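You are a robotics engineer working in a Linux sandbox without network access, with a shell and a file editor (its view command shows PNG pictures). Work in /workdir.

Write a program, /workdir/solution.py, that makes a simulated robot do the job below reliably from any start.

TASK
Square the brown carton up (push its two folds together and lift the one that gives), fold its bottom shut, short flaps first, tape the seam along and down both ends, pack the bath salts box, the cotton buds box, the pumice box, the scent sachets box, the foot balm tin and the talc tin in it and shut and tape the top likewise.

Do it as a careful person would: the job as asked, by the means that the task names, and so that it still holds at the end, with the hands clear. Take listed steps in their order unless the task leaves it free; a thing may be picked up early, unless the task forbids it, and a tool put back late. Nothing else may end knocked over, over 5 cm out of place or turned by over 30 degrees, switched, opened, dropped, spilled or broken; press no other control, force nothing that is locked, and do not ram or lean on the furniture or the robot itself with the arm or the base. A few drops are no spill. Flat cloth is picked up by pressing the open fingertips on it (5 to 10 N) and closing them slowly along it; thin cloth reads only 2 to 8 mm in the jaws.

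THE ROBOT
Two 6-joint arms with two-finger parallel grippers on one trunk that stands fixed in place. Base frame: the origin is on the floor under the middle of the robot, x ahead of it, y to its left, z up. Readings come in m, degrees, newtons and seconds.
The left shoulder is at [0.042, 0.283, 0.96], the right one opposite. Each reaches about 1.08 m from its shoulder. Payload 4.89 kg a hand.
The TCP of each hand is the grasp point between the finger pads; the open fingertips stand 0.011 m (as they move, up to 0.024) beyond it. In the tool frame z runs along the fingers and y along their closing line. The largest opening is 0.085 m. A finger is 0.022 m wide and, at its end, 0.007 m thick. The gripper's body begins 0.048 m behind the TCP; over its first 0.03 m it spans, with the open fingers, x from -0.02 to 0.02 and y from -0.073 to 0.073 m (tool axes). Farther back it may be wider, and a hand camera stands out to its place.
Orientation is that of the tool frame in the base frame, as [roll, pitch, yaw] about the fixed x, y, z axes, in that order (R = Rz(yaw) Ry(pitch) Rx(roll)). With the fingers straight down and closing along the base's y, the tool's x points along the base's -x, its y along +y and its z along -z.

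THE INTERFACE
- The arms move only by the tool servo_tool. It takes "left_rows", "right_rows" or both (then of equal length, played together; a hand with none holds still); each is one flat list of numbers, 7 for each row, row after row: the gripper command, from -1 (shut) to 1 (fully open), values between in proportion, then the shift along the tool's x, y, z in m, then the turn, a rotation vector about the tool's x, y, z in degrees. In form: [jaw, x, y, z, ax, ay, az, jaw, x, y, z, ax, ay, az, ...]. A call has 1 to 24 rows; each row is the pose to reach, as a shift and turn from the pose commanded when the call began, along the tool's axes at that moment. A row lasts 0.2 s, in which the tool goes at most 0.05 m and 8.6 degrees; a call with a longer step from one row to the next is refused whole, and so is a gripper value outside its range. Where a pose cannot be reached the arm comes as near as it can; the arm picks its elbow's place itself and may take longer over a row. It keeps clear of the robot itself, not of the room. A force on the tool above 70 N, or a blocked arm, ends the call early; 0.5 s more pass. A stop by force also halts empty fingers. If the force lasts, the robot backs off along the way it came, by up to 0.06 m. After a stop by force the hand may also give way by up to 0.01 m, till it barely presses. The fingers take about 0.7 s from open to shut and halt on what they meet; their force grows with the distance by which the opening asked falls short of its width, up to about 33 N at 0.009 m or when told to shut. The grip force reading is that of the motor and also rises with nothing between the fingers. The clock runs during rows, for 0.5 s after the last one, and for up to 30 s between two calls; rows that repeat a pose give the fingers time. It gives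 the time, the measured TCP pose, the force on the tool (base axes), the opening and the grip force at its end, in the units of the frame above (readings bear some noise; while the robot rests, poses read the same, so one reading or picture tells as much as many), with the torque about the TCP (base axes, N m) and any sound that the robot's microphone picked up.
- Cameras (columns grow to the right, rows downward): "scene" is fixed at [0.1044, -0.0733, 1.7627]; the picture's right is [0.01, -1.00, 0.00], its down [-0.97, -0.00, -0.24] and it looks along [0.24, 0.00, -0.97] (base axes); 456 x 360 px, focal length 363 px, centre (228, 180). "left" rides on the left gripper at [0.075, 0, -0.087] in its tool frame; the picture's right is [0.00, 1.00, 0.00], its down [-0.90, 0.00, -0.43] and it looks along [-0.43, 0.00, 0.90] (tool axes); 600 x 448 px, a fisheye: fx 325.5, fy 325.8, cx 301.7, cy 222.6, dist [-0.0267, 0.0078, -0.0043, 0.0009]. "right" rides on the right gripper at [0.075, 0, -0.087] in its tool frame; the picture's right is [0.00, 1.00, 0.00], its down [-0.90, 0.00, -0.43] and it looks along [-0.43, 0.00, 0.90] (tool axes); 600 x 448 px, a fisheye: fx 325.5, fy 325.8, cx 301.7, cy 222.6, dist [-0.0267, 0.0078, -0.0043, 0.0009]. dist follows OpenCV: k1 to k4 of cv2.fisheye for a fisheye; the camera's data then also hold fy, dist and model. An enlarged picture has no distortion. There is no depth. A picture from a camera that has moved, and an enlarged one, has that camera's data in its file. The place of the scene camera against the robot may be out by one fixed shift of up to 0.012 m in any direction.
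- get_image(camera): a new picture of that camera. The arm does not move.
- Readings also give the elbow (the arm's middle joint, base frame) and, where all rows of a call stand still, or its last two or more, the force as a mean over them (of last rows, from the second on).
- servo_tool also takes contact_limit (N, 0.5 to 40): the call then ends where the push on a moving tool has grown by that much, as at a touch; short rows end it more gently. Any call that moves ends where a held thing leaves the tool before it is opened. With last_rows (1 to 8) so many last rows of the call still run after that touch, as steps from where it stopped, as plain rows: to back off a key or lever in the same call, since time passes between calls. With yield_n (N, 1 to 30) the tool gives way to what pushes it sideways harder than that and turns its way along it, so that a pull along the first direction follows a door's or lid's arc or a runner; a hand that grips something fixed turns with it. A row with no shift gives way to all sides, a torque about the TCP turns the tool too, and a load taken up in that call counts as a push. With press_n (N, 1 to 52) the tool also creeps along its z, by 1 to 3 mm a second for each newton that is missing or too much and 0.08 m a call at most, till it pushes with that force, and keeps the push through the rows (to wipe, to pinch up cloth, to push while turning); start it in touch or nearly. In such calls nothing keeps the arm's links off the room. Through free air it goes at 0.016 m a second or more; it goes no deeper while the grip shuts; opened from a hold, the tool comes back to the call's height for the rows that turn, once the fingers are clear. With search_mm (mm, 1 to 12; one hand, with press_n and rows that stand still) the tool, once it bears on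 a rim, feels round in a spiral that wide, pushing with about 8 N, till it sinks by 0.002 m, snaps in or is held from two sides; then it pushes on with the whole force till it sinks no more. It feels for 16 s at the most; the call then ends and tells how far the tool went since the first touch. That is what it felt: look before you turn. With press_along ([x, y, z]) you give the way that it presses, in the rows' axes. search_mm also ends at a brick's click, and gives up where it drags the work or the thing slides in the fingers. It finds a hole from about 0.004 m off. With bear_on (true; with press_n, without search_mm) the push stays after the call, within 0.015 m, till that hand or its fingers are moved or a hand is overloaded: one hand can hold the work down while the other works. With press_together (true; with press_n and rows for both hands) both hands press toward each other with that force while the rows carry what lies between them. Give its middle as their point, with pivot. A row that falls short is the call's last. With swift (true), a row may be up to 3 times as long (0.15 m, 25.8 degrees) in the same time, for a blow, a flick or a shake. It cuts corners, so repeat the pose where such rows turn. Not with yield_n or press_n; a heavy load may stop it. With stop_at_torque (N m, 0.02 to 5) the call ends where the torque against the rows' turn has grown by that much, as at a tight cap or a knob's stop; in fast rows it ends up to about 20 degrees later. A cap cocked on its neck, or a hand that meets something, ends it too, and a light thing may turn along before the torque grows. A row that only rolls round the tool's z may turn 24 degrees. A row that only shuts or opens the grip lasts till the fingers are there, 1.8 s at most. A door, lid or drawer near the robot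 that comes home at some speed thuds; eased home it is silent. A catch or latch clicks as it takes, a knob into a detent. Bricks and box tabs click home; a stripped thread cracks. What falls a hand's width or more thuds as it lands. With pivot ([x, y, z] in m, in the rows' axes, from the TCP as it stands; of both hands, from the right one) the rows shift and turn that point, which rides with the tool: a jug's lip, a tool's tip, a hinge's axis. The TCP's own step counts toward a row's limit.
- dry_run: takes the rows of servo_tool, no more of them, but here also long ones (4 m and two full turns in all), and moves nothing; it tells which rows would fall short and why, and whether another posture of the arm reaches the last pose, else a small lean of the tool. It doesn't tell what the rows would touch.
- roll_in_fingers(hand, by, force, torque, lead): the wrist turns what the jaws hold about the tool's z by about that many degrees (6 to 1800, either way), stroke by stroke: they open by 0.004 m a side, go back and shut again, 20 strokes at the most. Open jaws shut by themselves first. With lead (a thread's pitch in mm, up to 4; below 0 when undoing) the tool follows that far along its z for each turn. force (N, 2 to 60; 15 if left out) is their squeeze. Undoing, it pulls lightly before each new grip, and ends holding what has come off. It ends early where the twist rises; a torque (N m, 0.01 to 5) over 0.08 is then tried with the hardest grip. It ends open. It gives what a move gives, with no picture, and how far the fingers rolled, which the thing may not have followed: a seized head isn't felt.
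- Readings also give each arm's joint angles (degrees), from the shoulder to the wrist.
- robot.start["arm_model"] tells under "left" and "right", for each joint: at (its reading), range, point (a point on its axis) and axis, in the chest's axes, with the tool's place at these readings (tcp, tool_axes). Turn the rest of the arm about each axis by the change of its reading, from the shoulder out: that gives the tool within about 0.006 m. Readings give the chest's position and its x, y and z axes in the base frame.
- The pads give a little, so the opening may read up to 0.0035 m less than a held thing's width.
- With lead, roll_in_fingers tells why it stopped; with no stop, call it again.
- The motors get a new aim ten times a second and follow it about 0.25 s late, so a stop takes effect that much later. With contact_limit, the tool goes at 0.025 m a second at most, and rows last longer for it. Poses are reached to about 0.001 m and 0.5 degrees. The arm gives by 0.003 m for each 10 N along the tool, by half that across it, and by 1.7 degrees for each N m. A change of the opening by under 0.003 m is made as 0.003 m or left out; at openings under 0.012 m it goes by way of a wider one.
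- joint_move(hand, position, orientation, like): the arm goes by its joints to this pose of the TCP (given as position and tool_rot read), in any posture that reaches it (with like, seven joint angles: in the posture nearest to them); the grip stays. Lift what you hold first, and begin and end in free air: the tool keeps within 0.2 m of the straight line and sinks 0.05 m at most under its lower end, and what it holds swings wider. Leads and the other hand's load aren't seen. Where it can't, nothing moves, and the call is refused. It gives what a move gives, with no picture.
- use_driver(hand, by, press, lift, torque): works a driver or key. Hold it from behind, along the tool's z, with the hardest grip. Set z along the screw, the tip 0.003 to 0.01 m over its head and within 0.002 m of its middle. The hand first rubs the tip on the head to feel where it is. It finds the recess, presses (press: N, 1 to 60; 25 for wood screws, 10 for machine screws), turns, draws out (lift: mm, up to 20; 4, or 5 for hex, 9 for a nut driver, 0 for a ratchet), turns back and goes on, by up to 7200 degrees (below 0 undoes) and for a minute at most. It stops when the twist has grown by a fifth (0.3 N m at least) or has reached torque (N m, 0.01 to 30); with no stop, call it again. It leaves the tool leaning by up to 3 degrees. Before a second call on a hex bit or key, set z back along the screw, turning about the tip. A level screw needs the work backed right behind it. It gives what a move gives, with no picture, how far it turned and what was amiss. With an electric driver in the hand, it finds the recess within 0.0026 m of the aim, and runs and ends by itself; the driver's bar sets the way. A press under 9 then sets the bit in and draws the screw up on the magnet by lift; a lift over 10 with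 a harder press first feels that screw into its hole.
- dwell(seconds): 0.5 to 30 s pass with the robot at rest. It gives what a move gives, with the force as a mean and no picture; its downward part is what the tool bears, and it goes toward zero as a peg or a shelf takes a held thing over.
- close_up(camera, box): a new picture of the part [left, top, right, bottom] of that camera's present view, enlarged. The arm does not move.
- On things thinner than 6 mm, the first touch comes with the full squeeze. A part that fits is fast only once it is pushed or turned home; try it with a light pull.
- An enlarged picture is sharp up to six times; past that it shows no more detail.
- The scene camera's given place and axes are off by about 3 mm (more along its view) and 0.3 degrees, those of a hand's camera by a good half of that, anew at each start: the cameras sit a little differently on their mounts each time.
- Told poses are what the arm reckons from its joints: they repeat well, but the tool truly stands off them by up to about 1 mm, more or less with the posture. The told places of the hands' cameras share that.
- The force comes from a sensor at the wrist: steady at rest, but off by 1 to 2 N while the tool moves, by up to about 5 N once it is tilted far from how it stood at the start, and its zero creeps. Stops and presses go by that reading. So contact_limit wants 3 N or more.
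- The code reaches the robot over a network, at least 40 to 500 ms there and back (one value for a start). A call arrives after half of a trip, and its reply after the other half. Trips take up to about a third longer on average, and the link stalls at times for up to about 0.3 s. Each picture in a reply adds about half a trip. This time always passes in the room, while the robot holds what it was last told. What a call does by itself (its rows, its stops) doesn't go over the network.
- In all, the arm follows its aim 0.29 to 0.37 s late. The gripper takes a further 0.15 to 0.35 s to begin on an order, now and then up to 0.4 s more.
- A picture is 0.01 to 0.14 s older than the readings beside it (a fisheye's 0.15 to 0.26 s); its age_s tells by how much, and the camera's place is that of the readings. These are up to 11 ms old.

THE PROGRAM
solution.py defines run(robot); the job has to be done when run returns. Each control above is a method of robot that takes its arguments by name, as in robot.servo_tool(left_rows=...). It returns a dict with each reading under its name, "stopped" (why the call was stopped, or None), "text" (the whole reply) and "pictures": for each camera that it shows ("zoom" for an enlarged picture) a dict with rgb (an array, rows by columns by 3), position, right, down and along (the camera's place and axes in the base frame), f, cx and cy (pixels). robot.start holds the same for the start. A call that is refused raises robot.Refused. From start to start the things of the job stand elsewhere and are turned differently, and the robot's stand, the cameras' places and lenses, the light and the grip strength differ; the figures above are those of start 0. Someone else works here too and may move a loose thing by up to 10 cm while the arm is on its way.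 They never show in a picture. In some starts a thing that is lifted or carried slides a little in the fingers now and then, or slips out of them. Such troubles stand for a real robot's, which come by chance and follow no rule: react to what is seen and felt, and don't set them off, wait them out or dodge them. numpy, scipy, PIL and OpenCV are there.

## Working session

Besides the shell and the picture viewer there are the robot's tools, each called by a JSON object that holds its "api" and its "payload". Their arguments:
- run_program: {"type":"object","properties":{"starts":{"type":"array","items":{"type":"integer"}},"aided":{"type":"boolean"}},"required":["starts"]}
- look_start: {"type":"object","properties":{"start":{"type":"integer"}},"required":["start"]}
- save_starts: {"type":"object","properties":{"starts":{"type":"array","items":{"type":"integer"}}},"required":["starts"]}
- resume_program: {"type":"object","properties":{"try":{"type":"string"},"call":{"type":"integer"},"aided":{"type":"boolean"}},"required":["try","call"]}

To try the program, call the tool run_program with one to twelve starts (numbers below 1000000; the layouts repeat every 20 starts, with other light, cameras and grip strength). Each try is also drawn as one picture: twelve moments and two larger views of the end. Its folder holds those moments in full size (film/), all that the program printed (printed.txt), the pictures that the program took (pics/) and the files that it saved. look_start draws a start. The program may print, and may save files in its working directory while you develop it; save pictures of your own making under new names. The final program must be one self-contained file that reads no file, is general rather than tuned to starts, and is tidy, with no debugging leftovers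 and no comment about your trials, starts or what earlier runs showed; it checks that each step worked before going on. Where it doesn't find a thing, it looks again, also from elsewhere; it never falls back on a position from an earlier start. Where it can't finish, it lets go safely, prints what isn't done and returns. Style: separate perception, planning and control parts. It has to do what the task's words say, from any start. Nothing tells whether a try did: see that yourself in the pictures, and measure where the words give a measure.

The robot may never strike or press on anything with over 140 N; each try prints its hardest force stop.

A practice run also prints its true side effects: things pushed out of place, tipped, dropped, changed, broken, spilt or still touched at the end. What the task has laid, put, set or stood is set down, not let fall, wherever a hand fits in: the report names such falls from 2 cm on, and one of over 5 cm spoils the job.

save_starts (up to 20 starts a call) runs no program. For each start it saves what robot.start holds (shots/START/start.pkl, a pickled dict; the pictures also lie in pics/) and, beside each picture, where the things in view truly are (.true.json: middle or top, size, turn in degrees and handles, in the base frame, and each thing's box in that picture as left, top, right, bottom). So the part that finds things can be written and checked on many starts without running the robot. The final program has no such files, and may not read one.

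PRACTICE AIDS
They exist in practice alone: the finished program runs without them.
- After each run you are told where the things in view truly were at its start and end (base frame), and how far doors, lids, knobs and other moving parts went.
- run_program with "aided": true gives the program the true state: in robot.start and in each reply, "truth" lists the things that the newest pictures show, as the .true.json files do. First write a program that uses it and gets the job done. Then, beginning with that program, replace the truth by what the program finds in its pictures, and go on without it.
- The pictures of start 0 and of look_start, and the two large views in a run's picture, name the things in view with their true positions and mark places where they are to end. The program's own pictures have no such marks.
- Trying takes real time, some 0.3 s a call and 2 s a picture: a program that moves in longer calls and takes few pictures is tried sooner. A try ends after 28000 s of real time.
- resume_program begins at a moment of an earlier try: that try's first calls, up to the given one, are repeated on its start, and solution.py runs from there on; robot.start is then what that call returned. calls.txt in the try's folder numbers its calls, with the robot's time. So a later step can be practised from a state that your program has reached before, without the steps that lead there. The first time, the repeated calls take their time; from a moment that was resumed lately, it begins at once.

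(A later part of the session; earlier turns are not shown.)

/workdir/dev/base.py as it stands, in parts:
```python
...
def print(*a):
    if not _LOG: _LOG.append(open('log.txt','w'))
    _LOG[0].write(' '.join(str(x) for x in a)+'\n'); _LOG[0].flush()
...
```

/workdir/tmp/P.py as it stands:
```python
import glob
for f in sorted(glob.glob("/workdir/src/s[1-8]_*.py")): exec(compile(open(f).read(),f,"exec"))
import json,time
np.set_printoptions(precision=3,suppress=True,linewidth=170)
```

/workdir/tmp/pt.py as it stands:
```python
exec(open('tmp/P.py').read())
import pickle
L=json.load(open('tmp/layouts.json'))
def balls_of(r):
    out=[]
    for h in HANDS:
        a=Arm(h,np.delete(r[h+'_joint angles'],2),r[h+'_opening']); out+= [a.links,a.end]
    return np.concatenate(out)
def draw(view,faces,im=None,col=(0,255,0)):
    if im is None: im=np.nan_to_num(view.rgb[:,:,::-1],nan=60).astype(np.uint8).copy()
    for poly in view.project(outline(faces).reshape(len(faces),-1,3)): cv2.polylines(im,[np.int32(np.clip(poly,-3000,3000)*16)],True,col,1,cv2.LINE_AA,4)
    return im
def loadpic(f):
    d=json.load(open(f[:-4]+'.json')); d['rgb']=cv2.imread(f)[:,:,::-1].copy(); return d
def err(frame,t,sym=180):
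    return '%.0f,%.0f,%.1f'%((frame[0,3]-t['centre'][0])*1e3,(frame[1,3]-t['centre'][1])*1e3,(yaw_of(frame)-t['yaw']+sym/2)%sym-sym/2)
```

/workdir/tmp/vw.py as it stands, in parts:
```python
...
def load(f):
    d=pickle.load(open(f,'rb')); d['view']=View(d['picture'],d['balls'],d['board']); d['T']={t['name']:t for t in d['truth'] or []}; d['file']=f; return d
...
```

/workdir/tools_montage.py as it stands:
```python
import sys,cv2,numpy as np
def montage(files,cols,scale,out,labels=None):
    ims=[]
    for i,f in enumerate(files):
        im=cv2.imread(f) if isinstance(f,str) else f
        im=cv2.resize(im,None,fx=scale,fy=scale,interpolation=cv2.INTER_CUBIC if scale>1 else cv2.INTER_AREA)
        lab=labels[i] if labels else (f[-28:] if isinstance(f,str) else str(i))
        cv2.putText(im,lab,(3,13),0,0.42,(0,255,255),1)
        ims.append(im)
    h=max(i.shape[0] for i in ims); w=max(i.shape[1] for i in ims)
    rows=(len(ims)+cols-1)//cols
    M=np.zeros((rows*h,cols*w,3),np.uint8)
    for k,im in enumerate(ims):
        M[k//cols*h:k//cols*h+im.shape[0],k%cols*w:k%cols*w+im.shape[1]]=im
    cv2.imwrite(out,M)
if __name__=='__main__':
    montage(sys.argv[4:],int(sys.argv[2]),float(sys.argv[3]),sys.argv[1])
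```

```bash
cd /workdir && cat runs/036_start2/log.txt | cut -c1-200 | head -14; ls runs/036_start2 runs/036_start2/pics; python3 -c "
import pickle,numpy as np
for r in ('036_start2','035_start16'):
    s=pickle.load(open(f'runs/{r}/state5.pkl','rb')); print(np.round(s[4][0],3),s[4][1])
"; cat tmp/vw.py; cat runs/036_start2/pics/*13*left.true.json 2>/dev/null | head -c 1500
```

```text
86 0 === STEP 5
89 230   route ok crossing ['right'] [-0.1  0.1 -0.2 -0.3 -0.1 -0.2  0.  -0.1  0.1  0.1  0.  -0.1]
92 234 near sup 0.77 tape gun [902.3 327.1] -47.5 err [-1.7 -1.9] -0.5
92 234 search sup 0.77 tape gun [902.3 327.2] -47.4 err [-1.7 -1.8] -0.4 (0.4s)
94 237 near sup 0.78 tape gun [900.1 328.8] -47.3 err [-3.9 -0.2] -0.3
95 238 tape/take_gun/play2 l z807 e0.8 F[ 0.1 -0.1 -0.2] T[0.2 0.2 0. ] o55.1 g0
96 240 tape/take_gun/play2 l z777 e0.7 F[ 0.4 -0.2  0.5] T[0.2 0.7 0.2] o55.1 g0
97 243 tape/take_gun/grip/play2 l z777 e0.6 F[-0.4  0.3 -0.1] T[0.  0.2 0.1] o22.1 g29
98 244 tape/take_gun/play2 l z847 e0.9 F[ 0.4 -0.6 -3.4] T[ 1.4  2.4 -0.1] o22.1 g28
99 244 Traceback (most recent call last):
  File "solution.py", line 1822, in run
    try: _job.run()
         ~~~~~~~~^^
  File "solution.py", line 1393, in run
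runs/036_start2:
calls.txt
film
film.png
log.txt
pics
printed.txt
solution.py
state5.pkl
t0099.pkl
v0090.pkl
v0092.pkl
v0094.pkl
v0099.pkl

runs/036_start2/pics:
113_right.json
113_right.png
117_left.json
117_left.png
120_left.json
120_left.png
122_left.json
122_left.png
127_left.json
127_left.png
[[-1.    -0.    -0.    -0.042]
 [ 0.     1.     0.     0.016]
 [-0.    -0.    -1.    -0.   ]
 [ 0.     0.     0.     1.   ]] 1
[[-1.    -0.    -0.    -0.042]
 [ 0.     1.     0.     0.016]
 [-0.    -0.    -1.    -0.   ]
 [ 0.     0.     0.     1.   ]] -1
exec(open('tmp/pt.py').read())
import sys,glob; sys.path.insert(0,'.')
from tools_montage import montage
def load(f):
    d=pickle.load(open(f,'rb')); d['view']=View(d['picture'],d['balls'],d['board']); d['T']={t['name']:t for t in d['truth'] or []}; d['file']=f; return d
def plain(d): return d['picture']['rgb'][:,:,::-1].copy()
if __name__=='__main__':
    ims=[]
    for f in sys.argv[3:]:
        d=load(f); im=(plain(d)*np.where(np.isnan(d['view'].rgb),0.6,1)+np.isnan(d['view'].rgb)*[40,0,0]).astype(np.uint8)
        if d['carton']: draw(d['view'],Carton(*d['carton']).faces(),im)
        for n,fr in d['frames'].items(): draw(d['view'],apply(fr,RIGID[n].faces),im)
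        cv2.putText(im,f[-8:-4]+' '+d['who'][-30:],(5,15),0,0.5,(0,255,255),1); ims.append(cv2.resize(im,(600,448)))
    montage(ims,int(sys.argv[1]),float(sys.argv[2]),'tmp/m.png')
```

```bash
cd /workdir && python3 -c "
from PIL import Image
a=Image.open('runs/036_start2/pics/122_left.png'); b=Image.open('runs/036_start2/pics/127_left.png')
m=Image.new('RGB',(1200,448)); m.paste(a,(0,0)); m.paste(b,(600,0)); m.save('tmp/m.png')"; ls runs/0[12]*/printed.txt | head -50; grep -l "GRIP" dev/*.py; grep -n "GRIP *=" dev/*.py
```

```text
runs/010_start5/printed.txt
runs/011_start5/printed.txt
runs/012_start5/printed.txt
runs/013_start5/printed.txt
runs/014_start5/printed.txt
runs/015_start5/printed.txt
runs/016_start5/printed.txt
runs/017_start5/printed.txt
runs/018_start5/printed.txt
runs/019_start5/printed.txt
runs/020_start5/printed.txt
runs/021_start5/printed.txt
runs/022_start5/printed.txt
runs/023_start5/printed.txt
runs/024_start5/printed.txt
runs/025_start5/printed.txt
runs/026_start5/printed.txt
runs/027_start5/printed.txt
runs/028_start5/printed.txt
runs/029_start5/printed.txt
dev/e13.py
dev/e14.py
dev/e15.py
dev/e16.py
dev/tp.py
dev/tp.py:1:GRIP=np.array([-0.055,-0.0165,0.0])
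```

View /workdir/tmp/m.png

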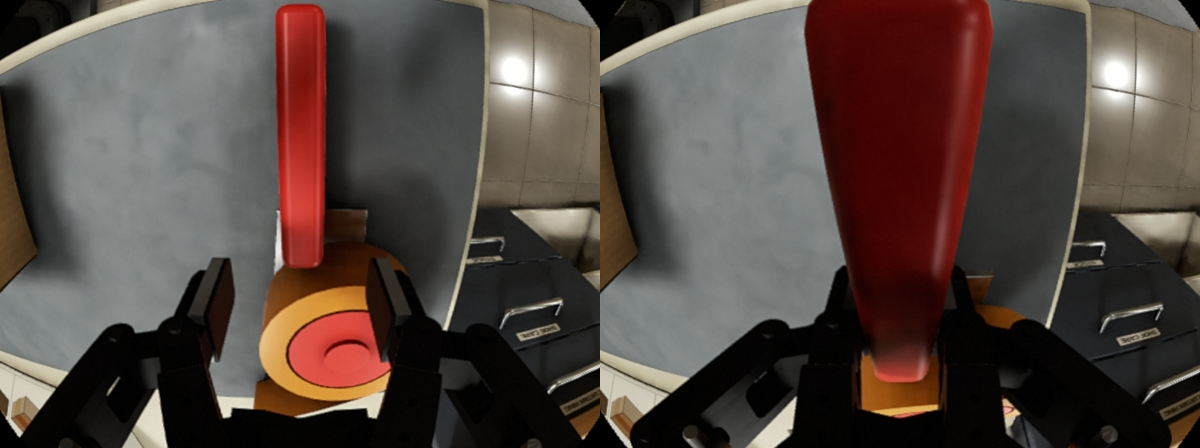

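```bash
cd /workdir && grep -l -i "lifted\|gun" runs/0[012]*/printed.txt | head; for r in 008 009 010 022; do echo == $r; head -30 runs/${r}_*/printed.txt | cut -c1-260; done; cat dev/tp.py
```

```text
runs/003_start9/printed.txt
== 008
== 009
== 010
== 022
GRIP=np.array([-0.055,-0.0165,0.0])
def gun_row(c,e,s,z,al,nu=90,F=0):
    a=np.radians(al-9.6); lv=np.array([np.cos(a),-np.sin(a)]); pv=np.array([np.sin(a),np.cos(a)]); n=np.array([-np.cos(np.radians(nu)),np.sin(np.radians(nu))])*F
    d=lv*(lv@n)*0.0003+pv*(pv@n)*0.0024
    return gun_tool(c+(s-d[0])*e+(z-d[1])*Z,e,al,GRIP,DOWN)+(-1,)
def lerp(a,z,n): return [np.array(a,float)+(np.array(z,float)-a)*k/n for k in range(1,n+1)]
```

```bash
cd /workdir && ls runs | tr '\n' ' '; for r in runs/0[0-3]*; do s=$(wc -c < $r/printed.txt); echo -n "$r:$s "; done; echo; grep -il "GRIP\|gun" runs/*/solution.py | tr '\n' ' '; cat dev/e5.py | head -40
```

```text
002_start1 003_start9 004_start1 005_start5 006_start5 007_start5 008_start5 009_start5 010_start5 011_start5 012_start5 013_start5 014_start5 015_start5 016_start5 017_start5 018_start5 019_start5 020_start5 021_start5 022_start5 023_start5 024_start5 025_start5 026_start5 027_start5 028_start5 029_start5 030_start5 031_start5 032_start5 033_start0 033_start5 034_start16 034_start2 035_start16 035_start2 036_start2 runs/002_start1: runs/003_start9:5077 runs/004_start1:1827 runs/005_start5:4068 runs/006_start5:0 runs/007_start5:0 runs/008_start5:0 runs/009_start5:0 runs/010_start5:0 runs/011_start5:0 runs/012_start5:0 runs/013_start5:1204 runs/014_start5:0 runs/015_start5:989 runs/016_start5:1141 runs/017_start5:1010 runs/018_start5:0 runs/019_start5:0 runs/020_start5:0 runs/021_start5:205 runs/022_start5:0 runs/023_start5:0 runs/024_start5:0 runs/025_start5:0 runs/026_start5:0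 runs/027_start5:0 runs/028_start5:0 runs/029_start5:0 runs/030_start5:0 runs/031_start5:0 runs/032_start5:0 runs/033_start0:0 runs/033_start5:0 runs/034_start16:974 runs/034_start2:974 runs/035_start16:0 runs/035_start2:0 runs/036_start2:1302 
runs/004_start1/solution.py runs/005_start5/solution.py runs/006_start5/solution.py runs/007_start5/solution.py runs/008_start5/solution.py runs/009_start5/solution.py runs/010_start5/solution.py runs/011_start5/solution.py runs/012_start5/solution.py runs/013_start5/solution.py runs/014_start5/solution.py runs/015_start5/solution.py runs/016_start5/solution.py runs/017_start5/solution.py runs/018_start5/solution.py runs/019_start5/solution.py runs/020_start5/solution.py runs/021_start5/solution.py runs/022_start5/solution.py runs/023_start5/solution.py runs/024_start5/solution.py runs/025_start5/solution.py runs/026_start5/solution.py runs/027_start5/solution.py runs/028_start5/solution.py runs/029_start5/solution.py runs/030_start5/solution.py runs/031_start5/solution.py runs/032_start5/solution.py runs/033_start0/solution.py runs/033_start5/solution.py runs/034_start16/solution.py runs/034_start2/solution.py runs/035_start16/solution.py runs/035_start2/solution.py runs/036_start2/solution.py def run(robot):
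    b=Bot(robot)
    g=np.array([0.458,0.516,0.777]); G=rot(Z,-2)
    grip=np.array([-0.055,-0.0165,0.0]); Rg=DOWN
    p=g+G@grip; R=G@Rg
    cp,cR=cam_pose(np.array([0.22,0.17,0.90]),[0.44,0.24,0.78],X)
    b.both([(p+0.1*Z,R,0.3),(p,R,0.3)],[(np.array([0.4,-0.1,1.0]),cR),(cp,cR)]); b.show('at')
    b.grip('left',-1); b.show('grip','left'); b.pic('left')
    b.go('left',p+0.03*Z,step=0.015); b.note(robot.dwell(seconds=1)); b.show('lift','left'); b.pic('scene'); print(b.truth.get('red tape gun'))
    b.go('left',p+0.24*Z)
    e=-Y; r=np.array([0.444,0.33,0.80])
    b.go('left',*gun_tool(r,e,70,grip,Rg)); b.note(robot.dwell(seconds=1)); b.show('over','left'); print(b.last['left_joint angles']); zoom_at(b,'right',r+0.03*Z,110); print(b.truth.get('red tape gun'))
    b.go('left',*gun_tool(r-0.04*Z,e,70,grip,Rg),contact_limit=5); b.show('touch','left'); r=roller_now(b,grip,Rg); print('roller',r)
    zoom_at(b,'right',r,50)
    al=b.cmd['left'][1].T@-Z
    b.play(left=[b.cmd['left']+(-1,)]*8,press_n=8,press_along=list(al)); b.show('press','left')
    b.cmd['left']=(b.pose('left')[0]-0.0012*Z,b.cmd['left'][1])
    for k in range(4):
        b.go('left',b.cmd['left'][0]+0.03*e,step=0.006); b.show('roll','left'); r=roller_now(b,grip,Rg); print('roller',r, b.last['text'].split('\n')[0])
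        if k in(0,3): zoom_at(b,'right',r,70)
    walls(b)
    r=r+0.02*Z+0.01*e
    b.go('left',*gun_tool(r,e,70,grip,Rg),step=0.006); b.show('up','left'); zoom_at(b,'right',r,60)
    for a in (90,110,125,140,155):
        b.play(left=[gun_tool(r,e,x,grip,Rg)+(-1,) for x in np.arange(a-(20 if a<120 else 15),a+1,2.5)[1:]]); b.show('tilt%d'%a,'left'); zoom_at(b,'right',r,60)
        if a==125: r=r+0.02*Z
    print(b.last['text'])bash: runs/002_start1/printed.txt: No such file or directory
```

```bash
cd /workdir && head -14 runs/005_start5/log.txt 2>/dev/null | cut -c1-260; head -14 runs/005_start5/printed.txt | cut -c1-400; for r in 006 007 008 009 022; do echo == $r; ls runs/${r}_*/; head -12 runs/${r}_*/log.txt | cut -c1-300; done
```

```text
above l t 3.2 [0.444  0.3944 0.8479] err mm [-0.   0.4 -0.1] 0.2deg F [-0.2  0.4  0.5] T [-0.04, -0.04, 0.02] open 0.0513 0.0
above r t 3.2 [ 0.4437 -0.0241  0.8478] err mm [-0.3 -0.1 -0.2] 0.3deg F [0.4 0.  0. ] T [0.0, 0.07, 0.02] open 0.0513 0.2
STOP stopped in row 1 (left hand): the force on the tool changed by as much as was asked; the commanded pose now lies on the row's line, as far along as the tool got
down l t 6.9 [0.4437 0.394  0.7686] err mm [0. 0. 0.] 0.0deg F [-1.2  0.8  2.2] T [-0.06, -0.12, 0.03] open 0.0513 0.0
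STOP stopped in row 1 (right hand): the force on the tool changed by as much as was asked; the commanded pose now lies on the row's line, as far along as the tool got
down r t 8.0 [ 0.4427 -0.0228  0.7954] err mm [0. 0. 0.] 0.0deg F [-0.1 -0.4  4.1] T [-0.05, 0.04, 0.02] open 0.052 0.4
hover l t 9.0 [0.4436 0.3939 0.7706] err mm [-0.4 -0.1 -0.1] 0.2deg F [-0.3  0.2 -0.3] T [-0.03, -0.05, -0.02] open 0.0513 0.0
hover r t 9.0 [ 0.4437 -0.0243  0.7968] err mm [-0.3 -0.3 -0.6] 0.2deg F [-0.2  0.1  0.2] T [-0.03, -0.02, 0.0] open 0.0513 0.0
push0 l t 10.2 [0.4443 0.376  0.7704] err mm [ 0.3  0.  -0.3] 0.1deg F [-0.3  0.2  0.1] T [-0.03, -0.05, -0.01] open 0.0513 0.0
push0 r t 10.2 [ 0.4441 -0.0184  0.797 ] err mm [ 0.1 -0.4 -0.4] 0.2deg F [ 0.  -0.6 -0.4] T [0.08, 0.0, 0.0] open 0.0513 0.0
push1 l t 11.2 [0.4445 0.3752 0.7707] err mm [0.5 0.2 0. ] 0.1deg F [-0.5  1.  -0.1] T [-0.07, -0.06, -0.03] open 0.0513 0.1
push1 r t 11.2 [ 0.4439 -0.0176  0.797 ] err mm [-0.1 -0.6 -0.4] 0.1deg F [ 0.2 -0.7  0.4] T [0.09, 0.02, 0.01] open 0.0513 0.0
    {'': ([0.444, 0.254, 0.75], -90.0, 0), 'left top flap': 0.0, 'front top flap': 0.0, 'right top flap': -0.0, 'left wall': 2.0, 'right wall': 2.0, 'back top flap': 0.0, 'back wall': 178.0, 'right bottom flap': -0.0, 'left bottom flap': 0.0}
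push2 l t 12.5 [0.4443 0.3741 0.7706] err mm [ 0.3  0.1 -0.1] 0.1deg F [-0.6  1.2  0.2] T [-0.08, -0.06, -0.02] open 0.0513 0.1
== 006
calls.txt
film
film.png
log.txt
pics
printed.txt
solution.py
STOP stopped in row 1 (right hand): the force on the tool changed by as muc
down r [443.6 54.2 778.4] e [0.0 0.0 0.0] 0.0 F [-0.2 -0.1 1.5] T [0.01 0.04 0.01] o51.3 0.0
slid r [443.6 104.2 779.3] e [0.0 0.0 0.9] 0.0 F [-0.1 -2.3 2.9] T [0.11 -0.02 0.00] o51.5 0.1
    C=([0.441, 0.277, 0.754], -89.0, 2) kBf=0.0 ktf=0.0 kw=178.0 i=([0.397, 0.273, 0.83], -89.0, None) rBf=0.0 rtf=0.0 rw=2.0
    C=([0.441, 0.277, 0.75], -89.0, 0) kBf=0.0 ktf=0.0 kw=178.0 i=([0.397, 0.276, 0.826], -89.0, None) rBf=0.0 rtf=0.0 rw=2.0
hover l [440.9 408.9 770.5] e [-0.1 -0.1 0.4] 0.1 F [-0.1 0.1 0.1] T [-0.01 -0.03 0.00] o51.3 0.1
hover r [441.3 -5.5 770.1] e [0.3 -0.5 0.0] 0.0 F [0.1 0.1 0.8] T [-0.01 0.03 0.00] o51.3 0.1
push0 l [440.9 400.6 770.8] e [-0.1 0.1 0.7] 0.2 F [-0.2 0.4 0.2] T [-0.07 -0.02 -0.01] o51.3 0.0
push0 r [441.3 2.9 770.2] e [0.3 -0.6 0.1] 0.3 F [0.0 -0.5 0.5] T [0.06 -0.01 0.00] o51.3 0.1
push1 l [440.9 399.6 770.6] e [-0.1 0.1 0.5] 0.1 F [-0.3 0.4 0.1] T [-0.07 -0.03 0.00] o51.3 0.0
push1 r [441.3 4.0 770.0] e [0.3 -0.5 -0.1] 0.3 F [-0.4 -0.5 0.5] T [0.06 -0.05 -0.01] o51.3 0.0
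    C=([0.441, 0.277, 0.75], -89.0, 0) kw=178.0 i=([0.397, 0.276, 0.826], -89.0, None) lBf=0.0 ltf=0.0 lw=2.0 rBf=0.0 rtf=0.0 rw=2.0
== 007
calls.txt
film
film.png
log.txt
pics
printed.txt
solution.py
STOP stopped in row 1 (right hand): the force on the tool changed by as muc
down r [444.3 54.0 778.4] e [0.0 0.0 0.0] 0.0 F [0.0 0.0 1.5] T [0.00 0.04 0.01] o51.3 0.0
slid r [443.8 104.0 779.4] e [-0.5 -0.0 1.0] 0.0 F [0.3 -2.0 2.7] T [0.09 -0.03 0.00] o51.5 0.2
    C=([0.44, 0.277, 0.75], -89.0, 0) kBf=0.0 ktf=0.0 kw=178.0 i=([0.396, 0.275, 0.826], -89.0, None) rBf=0.0 rtf=0.0 rw=2.0
push l [441.7 397.4 771.2] e [1.7 3.9 1.1] 1.1 F [1.2 14.4 0.4] T [0.20 -0.07 0.29] o51.5 1.4
push r [439.2 6.3 769.3] e [-0.8 -4.2 -0.8] 1.0 F [-2.0 -14.3 0.2] T [-0.15 0.03 0.42] o51.5 0.8
th4 l [441.6 397.1 770.4] e [1.6 2.5 0.3] 1.0 F [1.2 11.3 -0.4] T [0.21 -0.06 0.29] o51.5 1.3
th4 r [439.3 5.0 775.2] e [-0.7 -3.2 -1.5] 0.9 F [-1.8 -11.3 -0.6] T [-0.18 0.03 0.28] o51.5 1.4
    C=([0.441, 0.277, 0.752], -89.0, 1) kw=178.0 i=([0.397, 0.277, 0.829], -89.0, None) lBf=0.0 ltf=0.0 lw=2.0 rBf=0.0 rtf=0.0 rw=2.0
th8 l [441.3 397.1 770.6] e [1.3 1.8 0.5] 0.9 F [1.1 9.6 -0.5] T [0.15 -0.06 0.28] o51.5 0.8
th8 r [439.1 4.1 785.7] e [-0.9 -3.0 -0.4] 1.0 F [-2.0 -9.4 0.3] T [-0.17 -0.01 0.29] o51.5 1.2
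    C=([0.441, 0.277, 0.755], -89.0, 3) kw=178.0 i=([0.396, 0.279, 0.832], -89.0, None) lBf=0.0 ltf=0.0 lw=2.0 rBf=0.0 rtf=0.0 rw=2.0
== 008
calls.txt
film
film.png
log.txt
pics
printed.txt
solution.py
STOP stopped in row 1 (right hand): the force on the tool changed by as muc
    C=([0.44, 0.277, 0.75], -89.0, 0) kBf=0.0 ktf=0.0 kw=178.0 i=([0.396, 0.275, 0.826], -89.0, None) rBf=0.0 rtf=0.0 rw=2.0
push l [441.2 397.4 770.8] e [1.2 2.9 0.7] 1.0 F [1.4 10.9 0.2] T [0.17 -0.06 0.31] o51.5 1.3
push r [439.3 6.0 769.8] e [-0.7 -3.5 -0.3] 0.9 F [-1.7 -12.0 1.0] T [-0.10 0.04 0.35] o51.5 0.7
a3 b0 l [441.3 397.0 781.1] e [1.3 2.7 0.6] 1.0 F [1.5 11.8 -0.3] T [0.22 -0.07 0.31] o51.5 0.8
a3 b0 r [439.2 5.7 768.9] e [-0.8 -3.7 -1.3] 1.0 F [-2.1 -12.1 -0.2] T [-0.14 -0.04 0.36] o51.5 1.1
a6 b0 l [440.9 396.7 792.3] e [0.9 3.2 0.4] 1.1 F [1.3 12.2 -0.7] T [0.19 -0.10 0.32] o51.5 0.7
a6 b0 r [439.2 5.7 768.8] e [-0.8 -3.6 -1.5] 1.0 F [-1.6 -11.7 -0.5] T [-0.18 0.03 0.35] o51.5 0.5
    C=([0.441, 0.277, 0.765], -89.0, 4) kw=178.0 i=([0.396, 0.271, 0.842], -89.0, None) lBf=0.0 ltf=0.0 lw=2.0 rBf=0.0 rtf=0.0 rw=2.0
a10 b0 l [441.5 395.2 808.3] e [1.5 3.3 1.3] 1.0 F [1.2 12.8 -0.3] T [0.21 -0.09 0.21] o51.5 0.9
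a10 b0 r [439.3 5.5 768.7] e [-0.7 -3.2 -1.7] 0.9 F [-1.3 -12.7 -0.7] T [-0.12 0.01 0.31] o51.5 1.1
a15 b0 l [440.9 391.9 826.2] e [0.9 3.0 0.4] 1.0 F [1.2 11.2 0.5] T [0.28 -0.09 0.23] o51.5 1.2
== 009
calls.txt
film
film.png
log.txt
pics
printed.txt
solution.py
45 86 F [4.3 3.2] [-3.7  0.1] mean 4.00
    C=([0.443, 0.254, 0.833], -90.0, 50) kBf=0.0 kw=49.4 i=([0.398, 0.195, 0.883], -90.0, None) lBf=0.0 ltf=0.0 lw=130.6 rBf=0.0 rtf=0.0 rw=130.6
45 86 F [4.2 3.1] [-3.8 -0.1] mean 4.00
45 86 F [4.2 3. ] [-3.6  0.3] mean 3.90
45 86 F [4.1 3. ] [-3.3  0. ] mean 3.70
44 76 F [1.2 0.1] [-0.4  0.8] mean 0.80
42 68 F [0.7 0. ] [-0.1  1.1] mean 0.40
40 60 F [0.1 0.5] [0.4 0.5] mean -0.15
38 52 F [-0.1  0.1] [0.2 0.8] mean -0.15
    C=([0.443, 0.235, 0.851], -90.0, 65) kBf=0.0 ktf=0.0 kw=114.6 fBf=-0.0 ftf=-0.0 i=([0.398, 0.165, 0.883], -90.0, None) lw=65.4 rBf=0.0 rw=65.4
37 46 F [-0.2  0.4] [0.5 0.3] mean -0.35
    C=([0.443, 0.235, 0.851], -90.0, 65) kBf=0.0 ktf=0.0 kw=114.6 fBf=-0.0 ftf=-0.0 i=([0.398, 0.165, 0.883], -90.0, None) lw=65.4 rBf=0.0 rw=65.4
== 022
calls.txt
film
film.png
log.txt
pics
printed.txt
solution.py
press r [397.7 268.8 946.3] e [-0.4 -0.2 5.2] 0.2 F [-0.9 0.4 19.0] T [-0.09 0.07 0.04] o43.2 4.4
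    C=([0.319, 0.239, 0.874], -84.0, 90) kBf=90.3 kw=91.9 fBf=90.3 i=([0.395, 0.246, 0.919], -84.0, None) lBf=90.0 lw=88.1 rBf=90.0 rw=88.1
  MSG heard: rip
STOP stopped in row 1 (left hand): the force on the tool changed by as much
touch roller -124.5 -1.8 -45.2 F [-0.  -0.1 -0.4] R [0.3 0.6 6.9] o 0.0221
push roller -124.2 -0.7 -46.4 F [-4.5 -0.   0.5] R [1.5 0.1 7.3] o 0.0221
    C=([0.319, 0.239, 0.874], -84.0, 90) kBf=87.7 kw=91.9 fBf=88.3 i=([0.395, 0.246, 0.919], -84.0, None) lBf=89.6 lw=88.1 rBf=89.6 rw=88.1
   T {'name': 'red tape gun', 'centre': [0.369, 0.481, 0.975], 'size': [0.307, 0.125, 0.058], 'yaw': -84.0, 'tilt': 90, 'foot_top_z': [0.811, 1.14]}
  MSG heard: rip
up roller -124.0 0.6 -31.1 F [-3.4 -0.2 -1.1] R [1.6 0.4 6.9] o 0.0221
  MSG heard: rip
up roller -122.9 0.7 -12.4 F [-2.7  0.2 -1.1] R [0.2 0.4 8.3] o 0.0221
```

```bash
cd /workdir && grep -n "^grip\|^lift\|^at \|^over\|^down l\|^free" runs/0[0-3]*/log.txt | cut -c1-220 | head -30; python3 - <<'E'
import pickle
d=pickle.load(open('/workdir/runs/036_start2/v0099.pkl','rb'))
print([t for t in d['truth'] if 'gun' in t['name']])
E
```

```text
runs/010_start5/log.txt:1:at l [402.2 501.3 777.1] e [-0.3 -0.1 0.1] 0.3 F [-0.2 0.1 0.3] T [-0.04 -0.04 0.02] o55.2 0.0
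runs/010_start5/log.txt:2:at r [328.9 186.4 871.0] e [-1.0 -0.4 -0.2] 0.1 F [0.1 0.3 1.4] T [-0.09 0.12 -0.04] o85.1 0.2
runs/010_start5/log.txt:3:grip l [402.1 501.0 777.1] e [-0.4 -0.4 0.1] 0.4 F [-0.4 -0.2 -0.1] T [0.01 0.19 0.02] o22.1 37.9
runs/010_start5/log.txt:4:lift l [402.4 501.1 807.3] e [-0.1 -0.3 0.3] 0.4 F [-0.5 -0.1 -4.1] T [-0.05 0.24 -0.04] o22.1 37.8
runs/010_start5/log.txt:6:over l [444.7 427.9 973.5] e [0.7 -0.4 0.5] 0.3 F [-0.6 4.6 -7.4] T [0.18 0.54 0.73] o22.1 37.9
runs/018_start5/log.txt:22:at l [399.1 500.7 775.5] e [-3.4 -0.7 -1.5] 0.6 F [-0.3 0.3 0.3] T [-0.03 -0.05 0.00] o55.2 0.1
runs/018_start5/log.txt:23:at r [406.0 237.8 1083.6] e [3.9 -0.9 -1.4] 0.3 F [0.6 0.6 0.8] T [-0.08 0.11 0.00] o51.3 0.0
runs/018_start5/log.txt:25:grip l [399.0 500.6 775.5] e [-3.5 -0.8 -1.5] 0.7 F [-1.3 -1.3 3.2] T [0.16 0.15 -0.02] o21.6 37.8
runs/019_start5/log.txt:21:at l [398.8 502.1 776.6] e [-3.7 0.7 -0.4] 0.3 F [-0.4 0.1 0.2] T [-0.02 -0.08 -0.01] o55.2 0.0
runs/019_start5/log.txt:22:at r [403.8 235.9 1021.4] e [1.7 -2.8 -33.6] 5.0 F [0.8 0.6 0.6] T [-0.08 0.13 -0.02] o51.3 0.1
runs/019_start5/log.txt:23:grip l [398.7 502.0 776.6] e [-3.8 0.6 -0.4] 0.4 F [-0.4 0.4 0.3] T [-0.03 -0.05 0.03] o22.1 37.8
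runs/021_start5/log.txt:34:at l [401.5 502.0 777.0] e [-1.0 0.6 0.0] 0.1 F [-0.3 0.2 0.4] T [-0.03 -0.08 0.00] o55.9 0.1
runs/021_start5/log.txt:35:at r [398.0 268.9 971.3] e [-0.2 0.5 21.8] 0.3 F [0.9 -0.5 9.5] T [0.01 0.05 0.00] o41.2 0.8
runs/021_start5/log.txt:36:grip l [401.2 501.7 777.0] e [-1.3 0.3 0.0] 0.1 F [-1.4 -1.2 3.2] T [0.04 0.17 0.00] o22.1 37.7
runs/022_start5/log.txt:23:free roller -67.5 0.4 16.5 F [ 0.2 -0.5  2.3] R [-0.7  0.1  0.5] o 0.0221
runs/029_start5/log.txt:2:free cmd [-140.    0.  -60.] is [-138.    -2.5  -58.4] F [-0.4  0.1  0.4] T [0.05 0.   0.04] R [ 0.2 -0.6 23.1] o 0.0221
runs/030_start5/log.txt:2:free cmd [-140.    0.  -56.] is [-138.9   -2.5  -55. ] F [0. 0. 0.] M 0.0 R [ 0.2 -0.1 23. ] o 0.0221
runs/030_start5/log.txt:38:down l [399.1 498.7 777.0] e [0.0 0.0 0.0] 0.0 F [-0.6 -0.2 -2.1] T [0.05 0.20 0.00] o22.1 38.4
runs/031_start5/log.txt:2:free cmd [-140.    0.  -56.] is [-138.9   -1.7  -55.1] F [0. 0. 0.] M 0.0 R [-0.  -0.1 23. ] o 0.0221
runs/031_start5/log.txt:7:over cmd [-114.4    0.     9.7] is [-110.9   -1.7   14.6] F [-3.3  0.6 10. ] M -0.46 R [ 0.5  0.  23.1] o 0.0221
runs/031_start5/log.txt:18:over cmd [118.1   0.   -2.1] is [131.7  -1.5   1.3] F [9.2 0.1 0.5] M -1.52 R [-2.7  0.6 24. ] o 0.0223
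runs/031_start5/log.txt:34:down l [399.3 491.9 780.8] e [0.0 0.0 0.0] 0.0 F [-0.2 0.5 -3.9] T [-0.15 0.19 -0.03] o22.1 37.2
runs/032_start5/log.txt:2:free cmd [-140.    0.  -56.] is [-138.9   -1.7  -55.1] F [0. 0. 0.] M 0.0 R [-0.  -0.1 23. ] o 0.0221
runs/032_start5/log.txt:7:over cmd [-114.4    0.     9.7] is [-110.9   -1.7   14.6] F [-3.3  0.6 10. ] M -0.46 R [ 0.5  0.  23.1] o 0.0221
runs/032_start5/log.txt:19:over cmd [118.1   0.   -2.1] is [126.   -0.8  -9.2] F [ 9.5 -0.1  0.9] M -1.46 R [-2.9  0.5 23.9] o 0.0223
runs/032_start5/log.txt:45:down l [402.6 500.5 777.1] e [0.0 0.0 0.0] 0.0 F [-0.3 0.3 -2.6] T [-0.05 0.21 -0.02] o21.6 37.9
runs/033_start0/log.txt:10:grip l [365.3 406.4 776.8] e [-0.1 -0.5 -0.2] 0.1 F [0.7 0.2 0.0] T [0.01 0.00 0.00] o22.0 33.1
runs/033_start5/log.txt:10:grip l [417.1 500.7 777.3] e [-0.3 -0.2 0.3] 0.3 F [-0.3 -1.4 1.7] T [0.13 0.20 0.00] o22.1 37.5
[{'name': 'red tape gun', 'centre': [0.907, 0.324, 0.831], 'size': [0.307, 0.125, 0.058], 'yaw': -47.0, 'tilt': 23, 'foot_top_z': [0.744, 0.917], 'handles': [[0.835, 0.375, 0.867]]}]
```

```bash
cd /workdir
cat tmp/fake.py; cat tmp/why.py; cat fk.sh; cat tmp/pt.py | head -30
```

```text
"""Kinematics-only dry run of the job's planning with perfect perception."""
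exec(open('tmp/pt.py').read())
import sys,traceback
BF=json.load(open('tmp/bf.json'))
def layout(k):
    T=L[str(k)]; B=np.array(BF[str(k)]['board']); fr={FLAT:np.array(BF[str(k)]['flat'])}
    if k in (6,10): B=placed(0.672,0.099,BOARD_Z,-45)
    fr[GUN]=placed(*T['red tape gun']['centre'],T['red tape gun']['yaw']) if 'red tape gun' in T else B@placed(0.002,0.327,0.029,-2)
    for n in GOODS: fr[n]=placed(*T[n]['centre'][:2],BOARD_Z,T[n]['yaw'])
    return B,fr
class Fake:
    class Refused(Exception): pass
    def __init__(s,k):
        s.start=pickle.load(open(f'shots/{k}/start.pkl','rb')); s.t=0; s.calls=0
        s.q={h:np.delete(s.start[h+'_joint angles'],2) for h in HANDS}; s.T={h:pose(s.start[h+'_position'],Rotation.from_euler('xyz',s.start[h+'_tool_rot'],degrees=True).as_matrix()) for h in HANDS}; s.o=dict.fromkeys(HANDS,0.085); s.worst=1
    def servo_tool(s,**kw):
        rows={h:np.reshape(kw[h+'_rows'],(-1,7)) for h in HANDS if h+'_rows' in kw}; s.calls+=1
        for h,R in rows.items():
            assert len(R)<=24; T0=s.T[h]
            for r in R:
                T=T0@pose(r[1:4],Rotation.from_rotvec(r[4:],degrees=True).as_matrix()); d,a=apart(s.T[h],T); assert d<0.05 and a<8.6,(d,a); assert -1<=r[0]<=1
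                c=[inverse(h,T,b) for b in(1,-1)]; q=min(c,key=lambda q:np.nan_to_num(np.abs(q-s.q[h]).max(),nan=999))
                if not np.abs(q-s.q[h]).max()<40: print('   JUMP',h,s.q[h],q)
                if np.isfinite(q).all(): s.q[h]=q
                s.T[h]=T; s.o[h]=(r[0]+1)*0.0425
        s.t+=0.2*len(R)+0.8
        r=dict(stopped=None,text='')
        for h in HANDS:
            r.update({h+'_position':s.T[h][:3,3],h+'_tool_rot':Rotation.from_matrix(s.T[h][:3,:3]).as_euler('xyz',degrees=True),h+'_joint angles':np.insert(s.q[h],2,0),h+'_opening':max(s.o[h],HANDLE_WIDTH if h=='left' else 0),h+'_ft_force':[0,0,0]})
        return r
def dry(k,verbose=True):
    B,fr=layout(k); fake=Fake(k); job=Job(fake); sc=job.scene; rig=job.rig; T0=time.time()
    def say(*a):
        if verbose: print('  %5.0f %4.0f'%(fake.t,time.time()-T0),*a,flush=True)
    rig.view=lambda *a:None
    def survey():
        rig.play([{hand: moved(key, max(0.0, 1.12 - key.tool[2, 3]) * Z) for hand, key in rig.aim.items()}]); rig.travel(dict.fromkeys(HANDS,PARKED),sc.boxes()); sc.board=B; sc.frames[FLAT]=fr[FLAT]
        ends,used={hand: apply(B,[0.27*SIDE[hand]*Y])[0] for hand in HANDS},[]; sc.look(ends,0.42,used); sc.look(ends,0.42,used); sc.frames.update(fr)
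    sc.survey=survey
    sc.locate=lambda n:sc.look(dict.fromkeys(HANDS if n==FLAT else ['left' if n==GUN else 'right'],sc.frames[n][:3,3]),0.4,[])
    sc.confirm=lambda *a:True
    sc.locate_carton=lambda *a:sc.look(dict.fromkeys(HANDS,sc.carton.frame()[:3,3]),0.42,[])
    job.squeeze=lambda f:15
    play=rig.play
    def fplay(rows,step=ROW_SHIFT,rest=0,touch=None):
        play(rows,step,rest,touch); return touch==4
    rig.play=fplay
    rig.force=lambda h,c=[0]:np.zeros(3)
    def lay(frame,holder,brace):
        job.hold_down(job.approach(holder,frame)[1][0]['right']); ih=job.gun_grip.style; G=lambda P:rig.play(within(frame,[rolling(ih,*p) for p in P]),0.01)
        G([(-WALL_AT,-LEG,START_SLOPE)]+FIRST_CORNER+[(HAND_OVER,TOP_AT,TOP_SLOPE)]); sc.carton=sc.carton.folded(90,90); rig.back_off('right',0.06*Z); ready=moved(brace.style,0.05*Z)
        rig.travel({"right": inverse("right", frame @ ready.tool, brace.bends["right"])}, sc.boxes(), {"right": ready.opening}); job.hold_down(Key(frame@brace.style.tool,0.021)); G(SECOND_CORNER+TEARING); rig.back_off('right',0.05*Z)
    job.lay_strip=lay
    carry=job.carry
    def fcarry(end,style):
        f=np.linalg.inv(B)@end.frame(); say('carry roll',end.roll,'to %.0f %.0f %.0f'%(f[0,3]*1e3,f[1,3]*1e3,yaw_of(f)),np.int32(list(style.values())).tolist(),'room %.0f'%(1e3*clearance([pose()],[carry_option(sc.carton,end,style)],sc.boxes(CARTON))[0,0])); carry(end,style)
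    job.carry=fcarry
    drag=job.drag
    def fdrag(s): say('drag',s); drag(s)
    job.drag=fdrag
    po=job.pick_option
    def fpo(frame,options,own=None,without=()):
        o,r=choose(frame,options,sc.boxes(CARTON,*without),own); say(sys._getframe(1).f_code.co_name,'room %.0f'%(r*1e3),options.index(o) if len(options)==1 else [i for i,x in enumerate(options) if x is o],o.bends); return po(frame,options,own,without)
    job.pick_option=fpo
    global plan_packing
    pp=plan_packing
    def fpp(name,*a):
        r=pp(name,*a); say('pack',name,list(r[0].bends),'room %.0f'%(r[2]*1e3),'lean %.0f'%np.degrees(np.arcsin(-r[0].style.tool[0,2]))); return r
    plan_packing=fpp
    gc=job.get_clear
    def fgc(): say('SETBACK',traceback.format_exc().splitlines()[-1],[f.name for f in traceback.extract_tb(sys.exc_info()[2])][1:]); gc()
    job.get_clear=fgc
    job.run(); plan_packing=pp
    print(k,'sim %.0f s, %d calls, cpu %.0f s; gun lean %.0f bend %d'%(fake.t,fake.calls,time.time()-T0,np.degrees(np.arccos(abs(job.gun_grip.style[2,2]))),job.gun_grip.bends['left']),flush=True)
if __name__=='__main__':
    for k in sys.argv[1:]: print('start',k); dry(int(k))
exec(open('tmp/fake.py').read().split("if __name__")[0])
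def why(frame,option,boxes,own=None):
    K=samples(option); res=[]; n=len(next(iter(K.values()))); prev={}
    for r in range(n):
        A={}
        for h in K:
            q=inverse(h,frame@K[h][r].tool,option.bends[h]); a=A[h]=Arm(h,q[None],K[h][r].opening,option.load if h=='left' else None); t=h[0]
            if not np.isfinite(q).all(): res.append((-0.18,r,t+':reach')); continue
            s=np.minimum(q-JOINT_LOW,JOINT_HIGH-q); res.append((s.min()*0.002,r,t+':j%d=%.0f'%(s.argmin()+1,q[s.argmin()]))); res.append((0.002*(abs(q[4])-LEAST_SWING),r,t+':swing'))
            if h in prev: res.append((0.002*(140-np.abs(q-prev[h]).max()),r,t+':leap'))
            prev[h]=q
            res+=[(ball_gap(a.end,a.links[:,:35])[0]+LINK_MARGIN,r,t+':hand-arm'),(ball_gap(a.links[:,35:],a.links[:,:13])[0],r,t+':wrist-arm'),(box_gap(a.balls[:,17:],TRUNK)[0],r,t+':trunk'),(level_room(a.body)[0],r,t+':level')]
            for i,b in enumerate(boxes): res.append((box_gap(a.balls[:,17:],[b])[0],r,t+':box%d'%i))
            if own: res.append((box_gap(a.links[:,17:],[Box(frame@own.frame,own.half)])[0],r,t+':own'))
        if len(A)>1: res.append((ball_gap(A['left'].balls,A['right'].balls)[0],r,'mutual'))
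    res.sort(); out={}
    for v,r,t in res:
        if v<0.02 and t[:4] not in out and len(out)<3: out[t[:4]]='%s@%d %.0f'%(t,r,v*1e3)
    return ', '.join(out.values()) or 'ok'
def boxes_of(B,fr,*wo): return behind(B)+[rigid_box(n,f) for n,f in fr.items() if n not in wo]
#!/bin/bash
export OMP_NUM_THREADS=1 OPENBLAS_NUM_THREADS=1
timeout 570 python3 tmp/fake.py $1 > tmp/f1.txt 2>&1 &  timeout 570 python3 tmp/fake.py $2 > tmp/f2.txt 2>&1; wait
cat tmp/f1.txt tmp/f2.txt | grep -v "room 2[0-9]\|room 1[0-9]\|^  File\|^    [a-z~^]\| drag \[" | cut -c1-170 | head -${3:-100}
exec(open('tmp/P.py').read())
import pickle
L=json.load(open('tmp/layouts.json'))
def balls_of(r):
    out=[]
    for h in HANDS:
        a=Arm(h,np.delete(r[h+'_joint angles'],2),r[h+'_opening']); out+= [a.links,a.end]
    return np.concatenate(out)
def draw(view,faces,im=None,col=(0,255,0)):
    if im is None: im=np.nan_to_num(view.rgb[:,:,::-1],nan=60).astype(np.uint8).copy()
    for poly in view.project(outline(faces).reshape(len(faces),-1,3)): cv2.polylines(im,[np.int32(np.clip(poly,-3000,3000)*16)],True,col,1,cv2.LINE_AA,4)
    return im
def loadpic(f):
    d=json.load(open(f[:-4]+'.json')); d['rgb']=cv2.imread(f)[:,:,::-1].copy(); return d
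def err(frame,t,sym=180):
    return '%.0f,%.0f,%.1f'%((frame[0,3]-t['centre'][0])*1e3,(frame[1,3]-t['centre'][1])*1e3,(yaw_of(frame)-t['yaw']+sym/2)%sym-sym/2)
```

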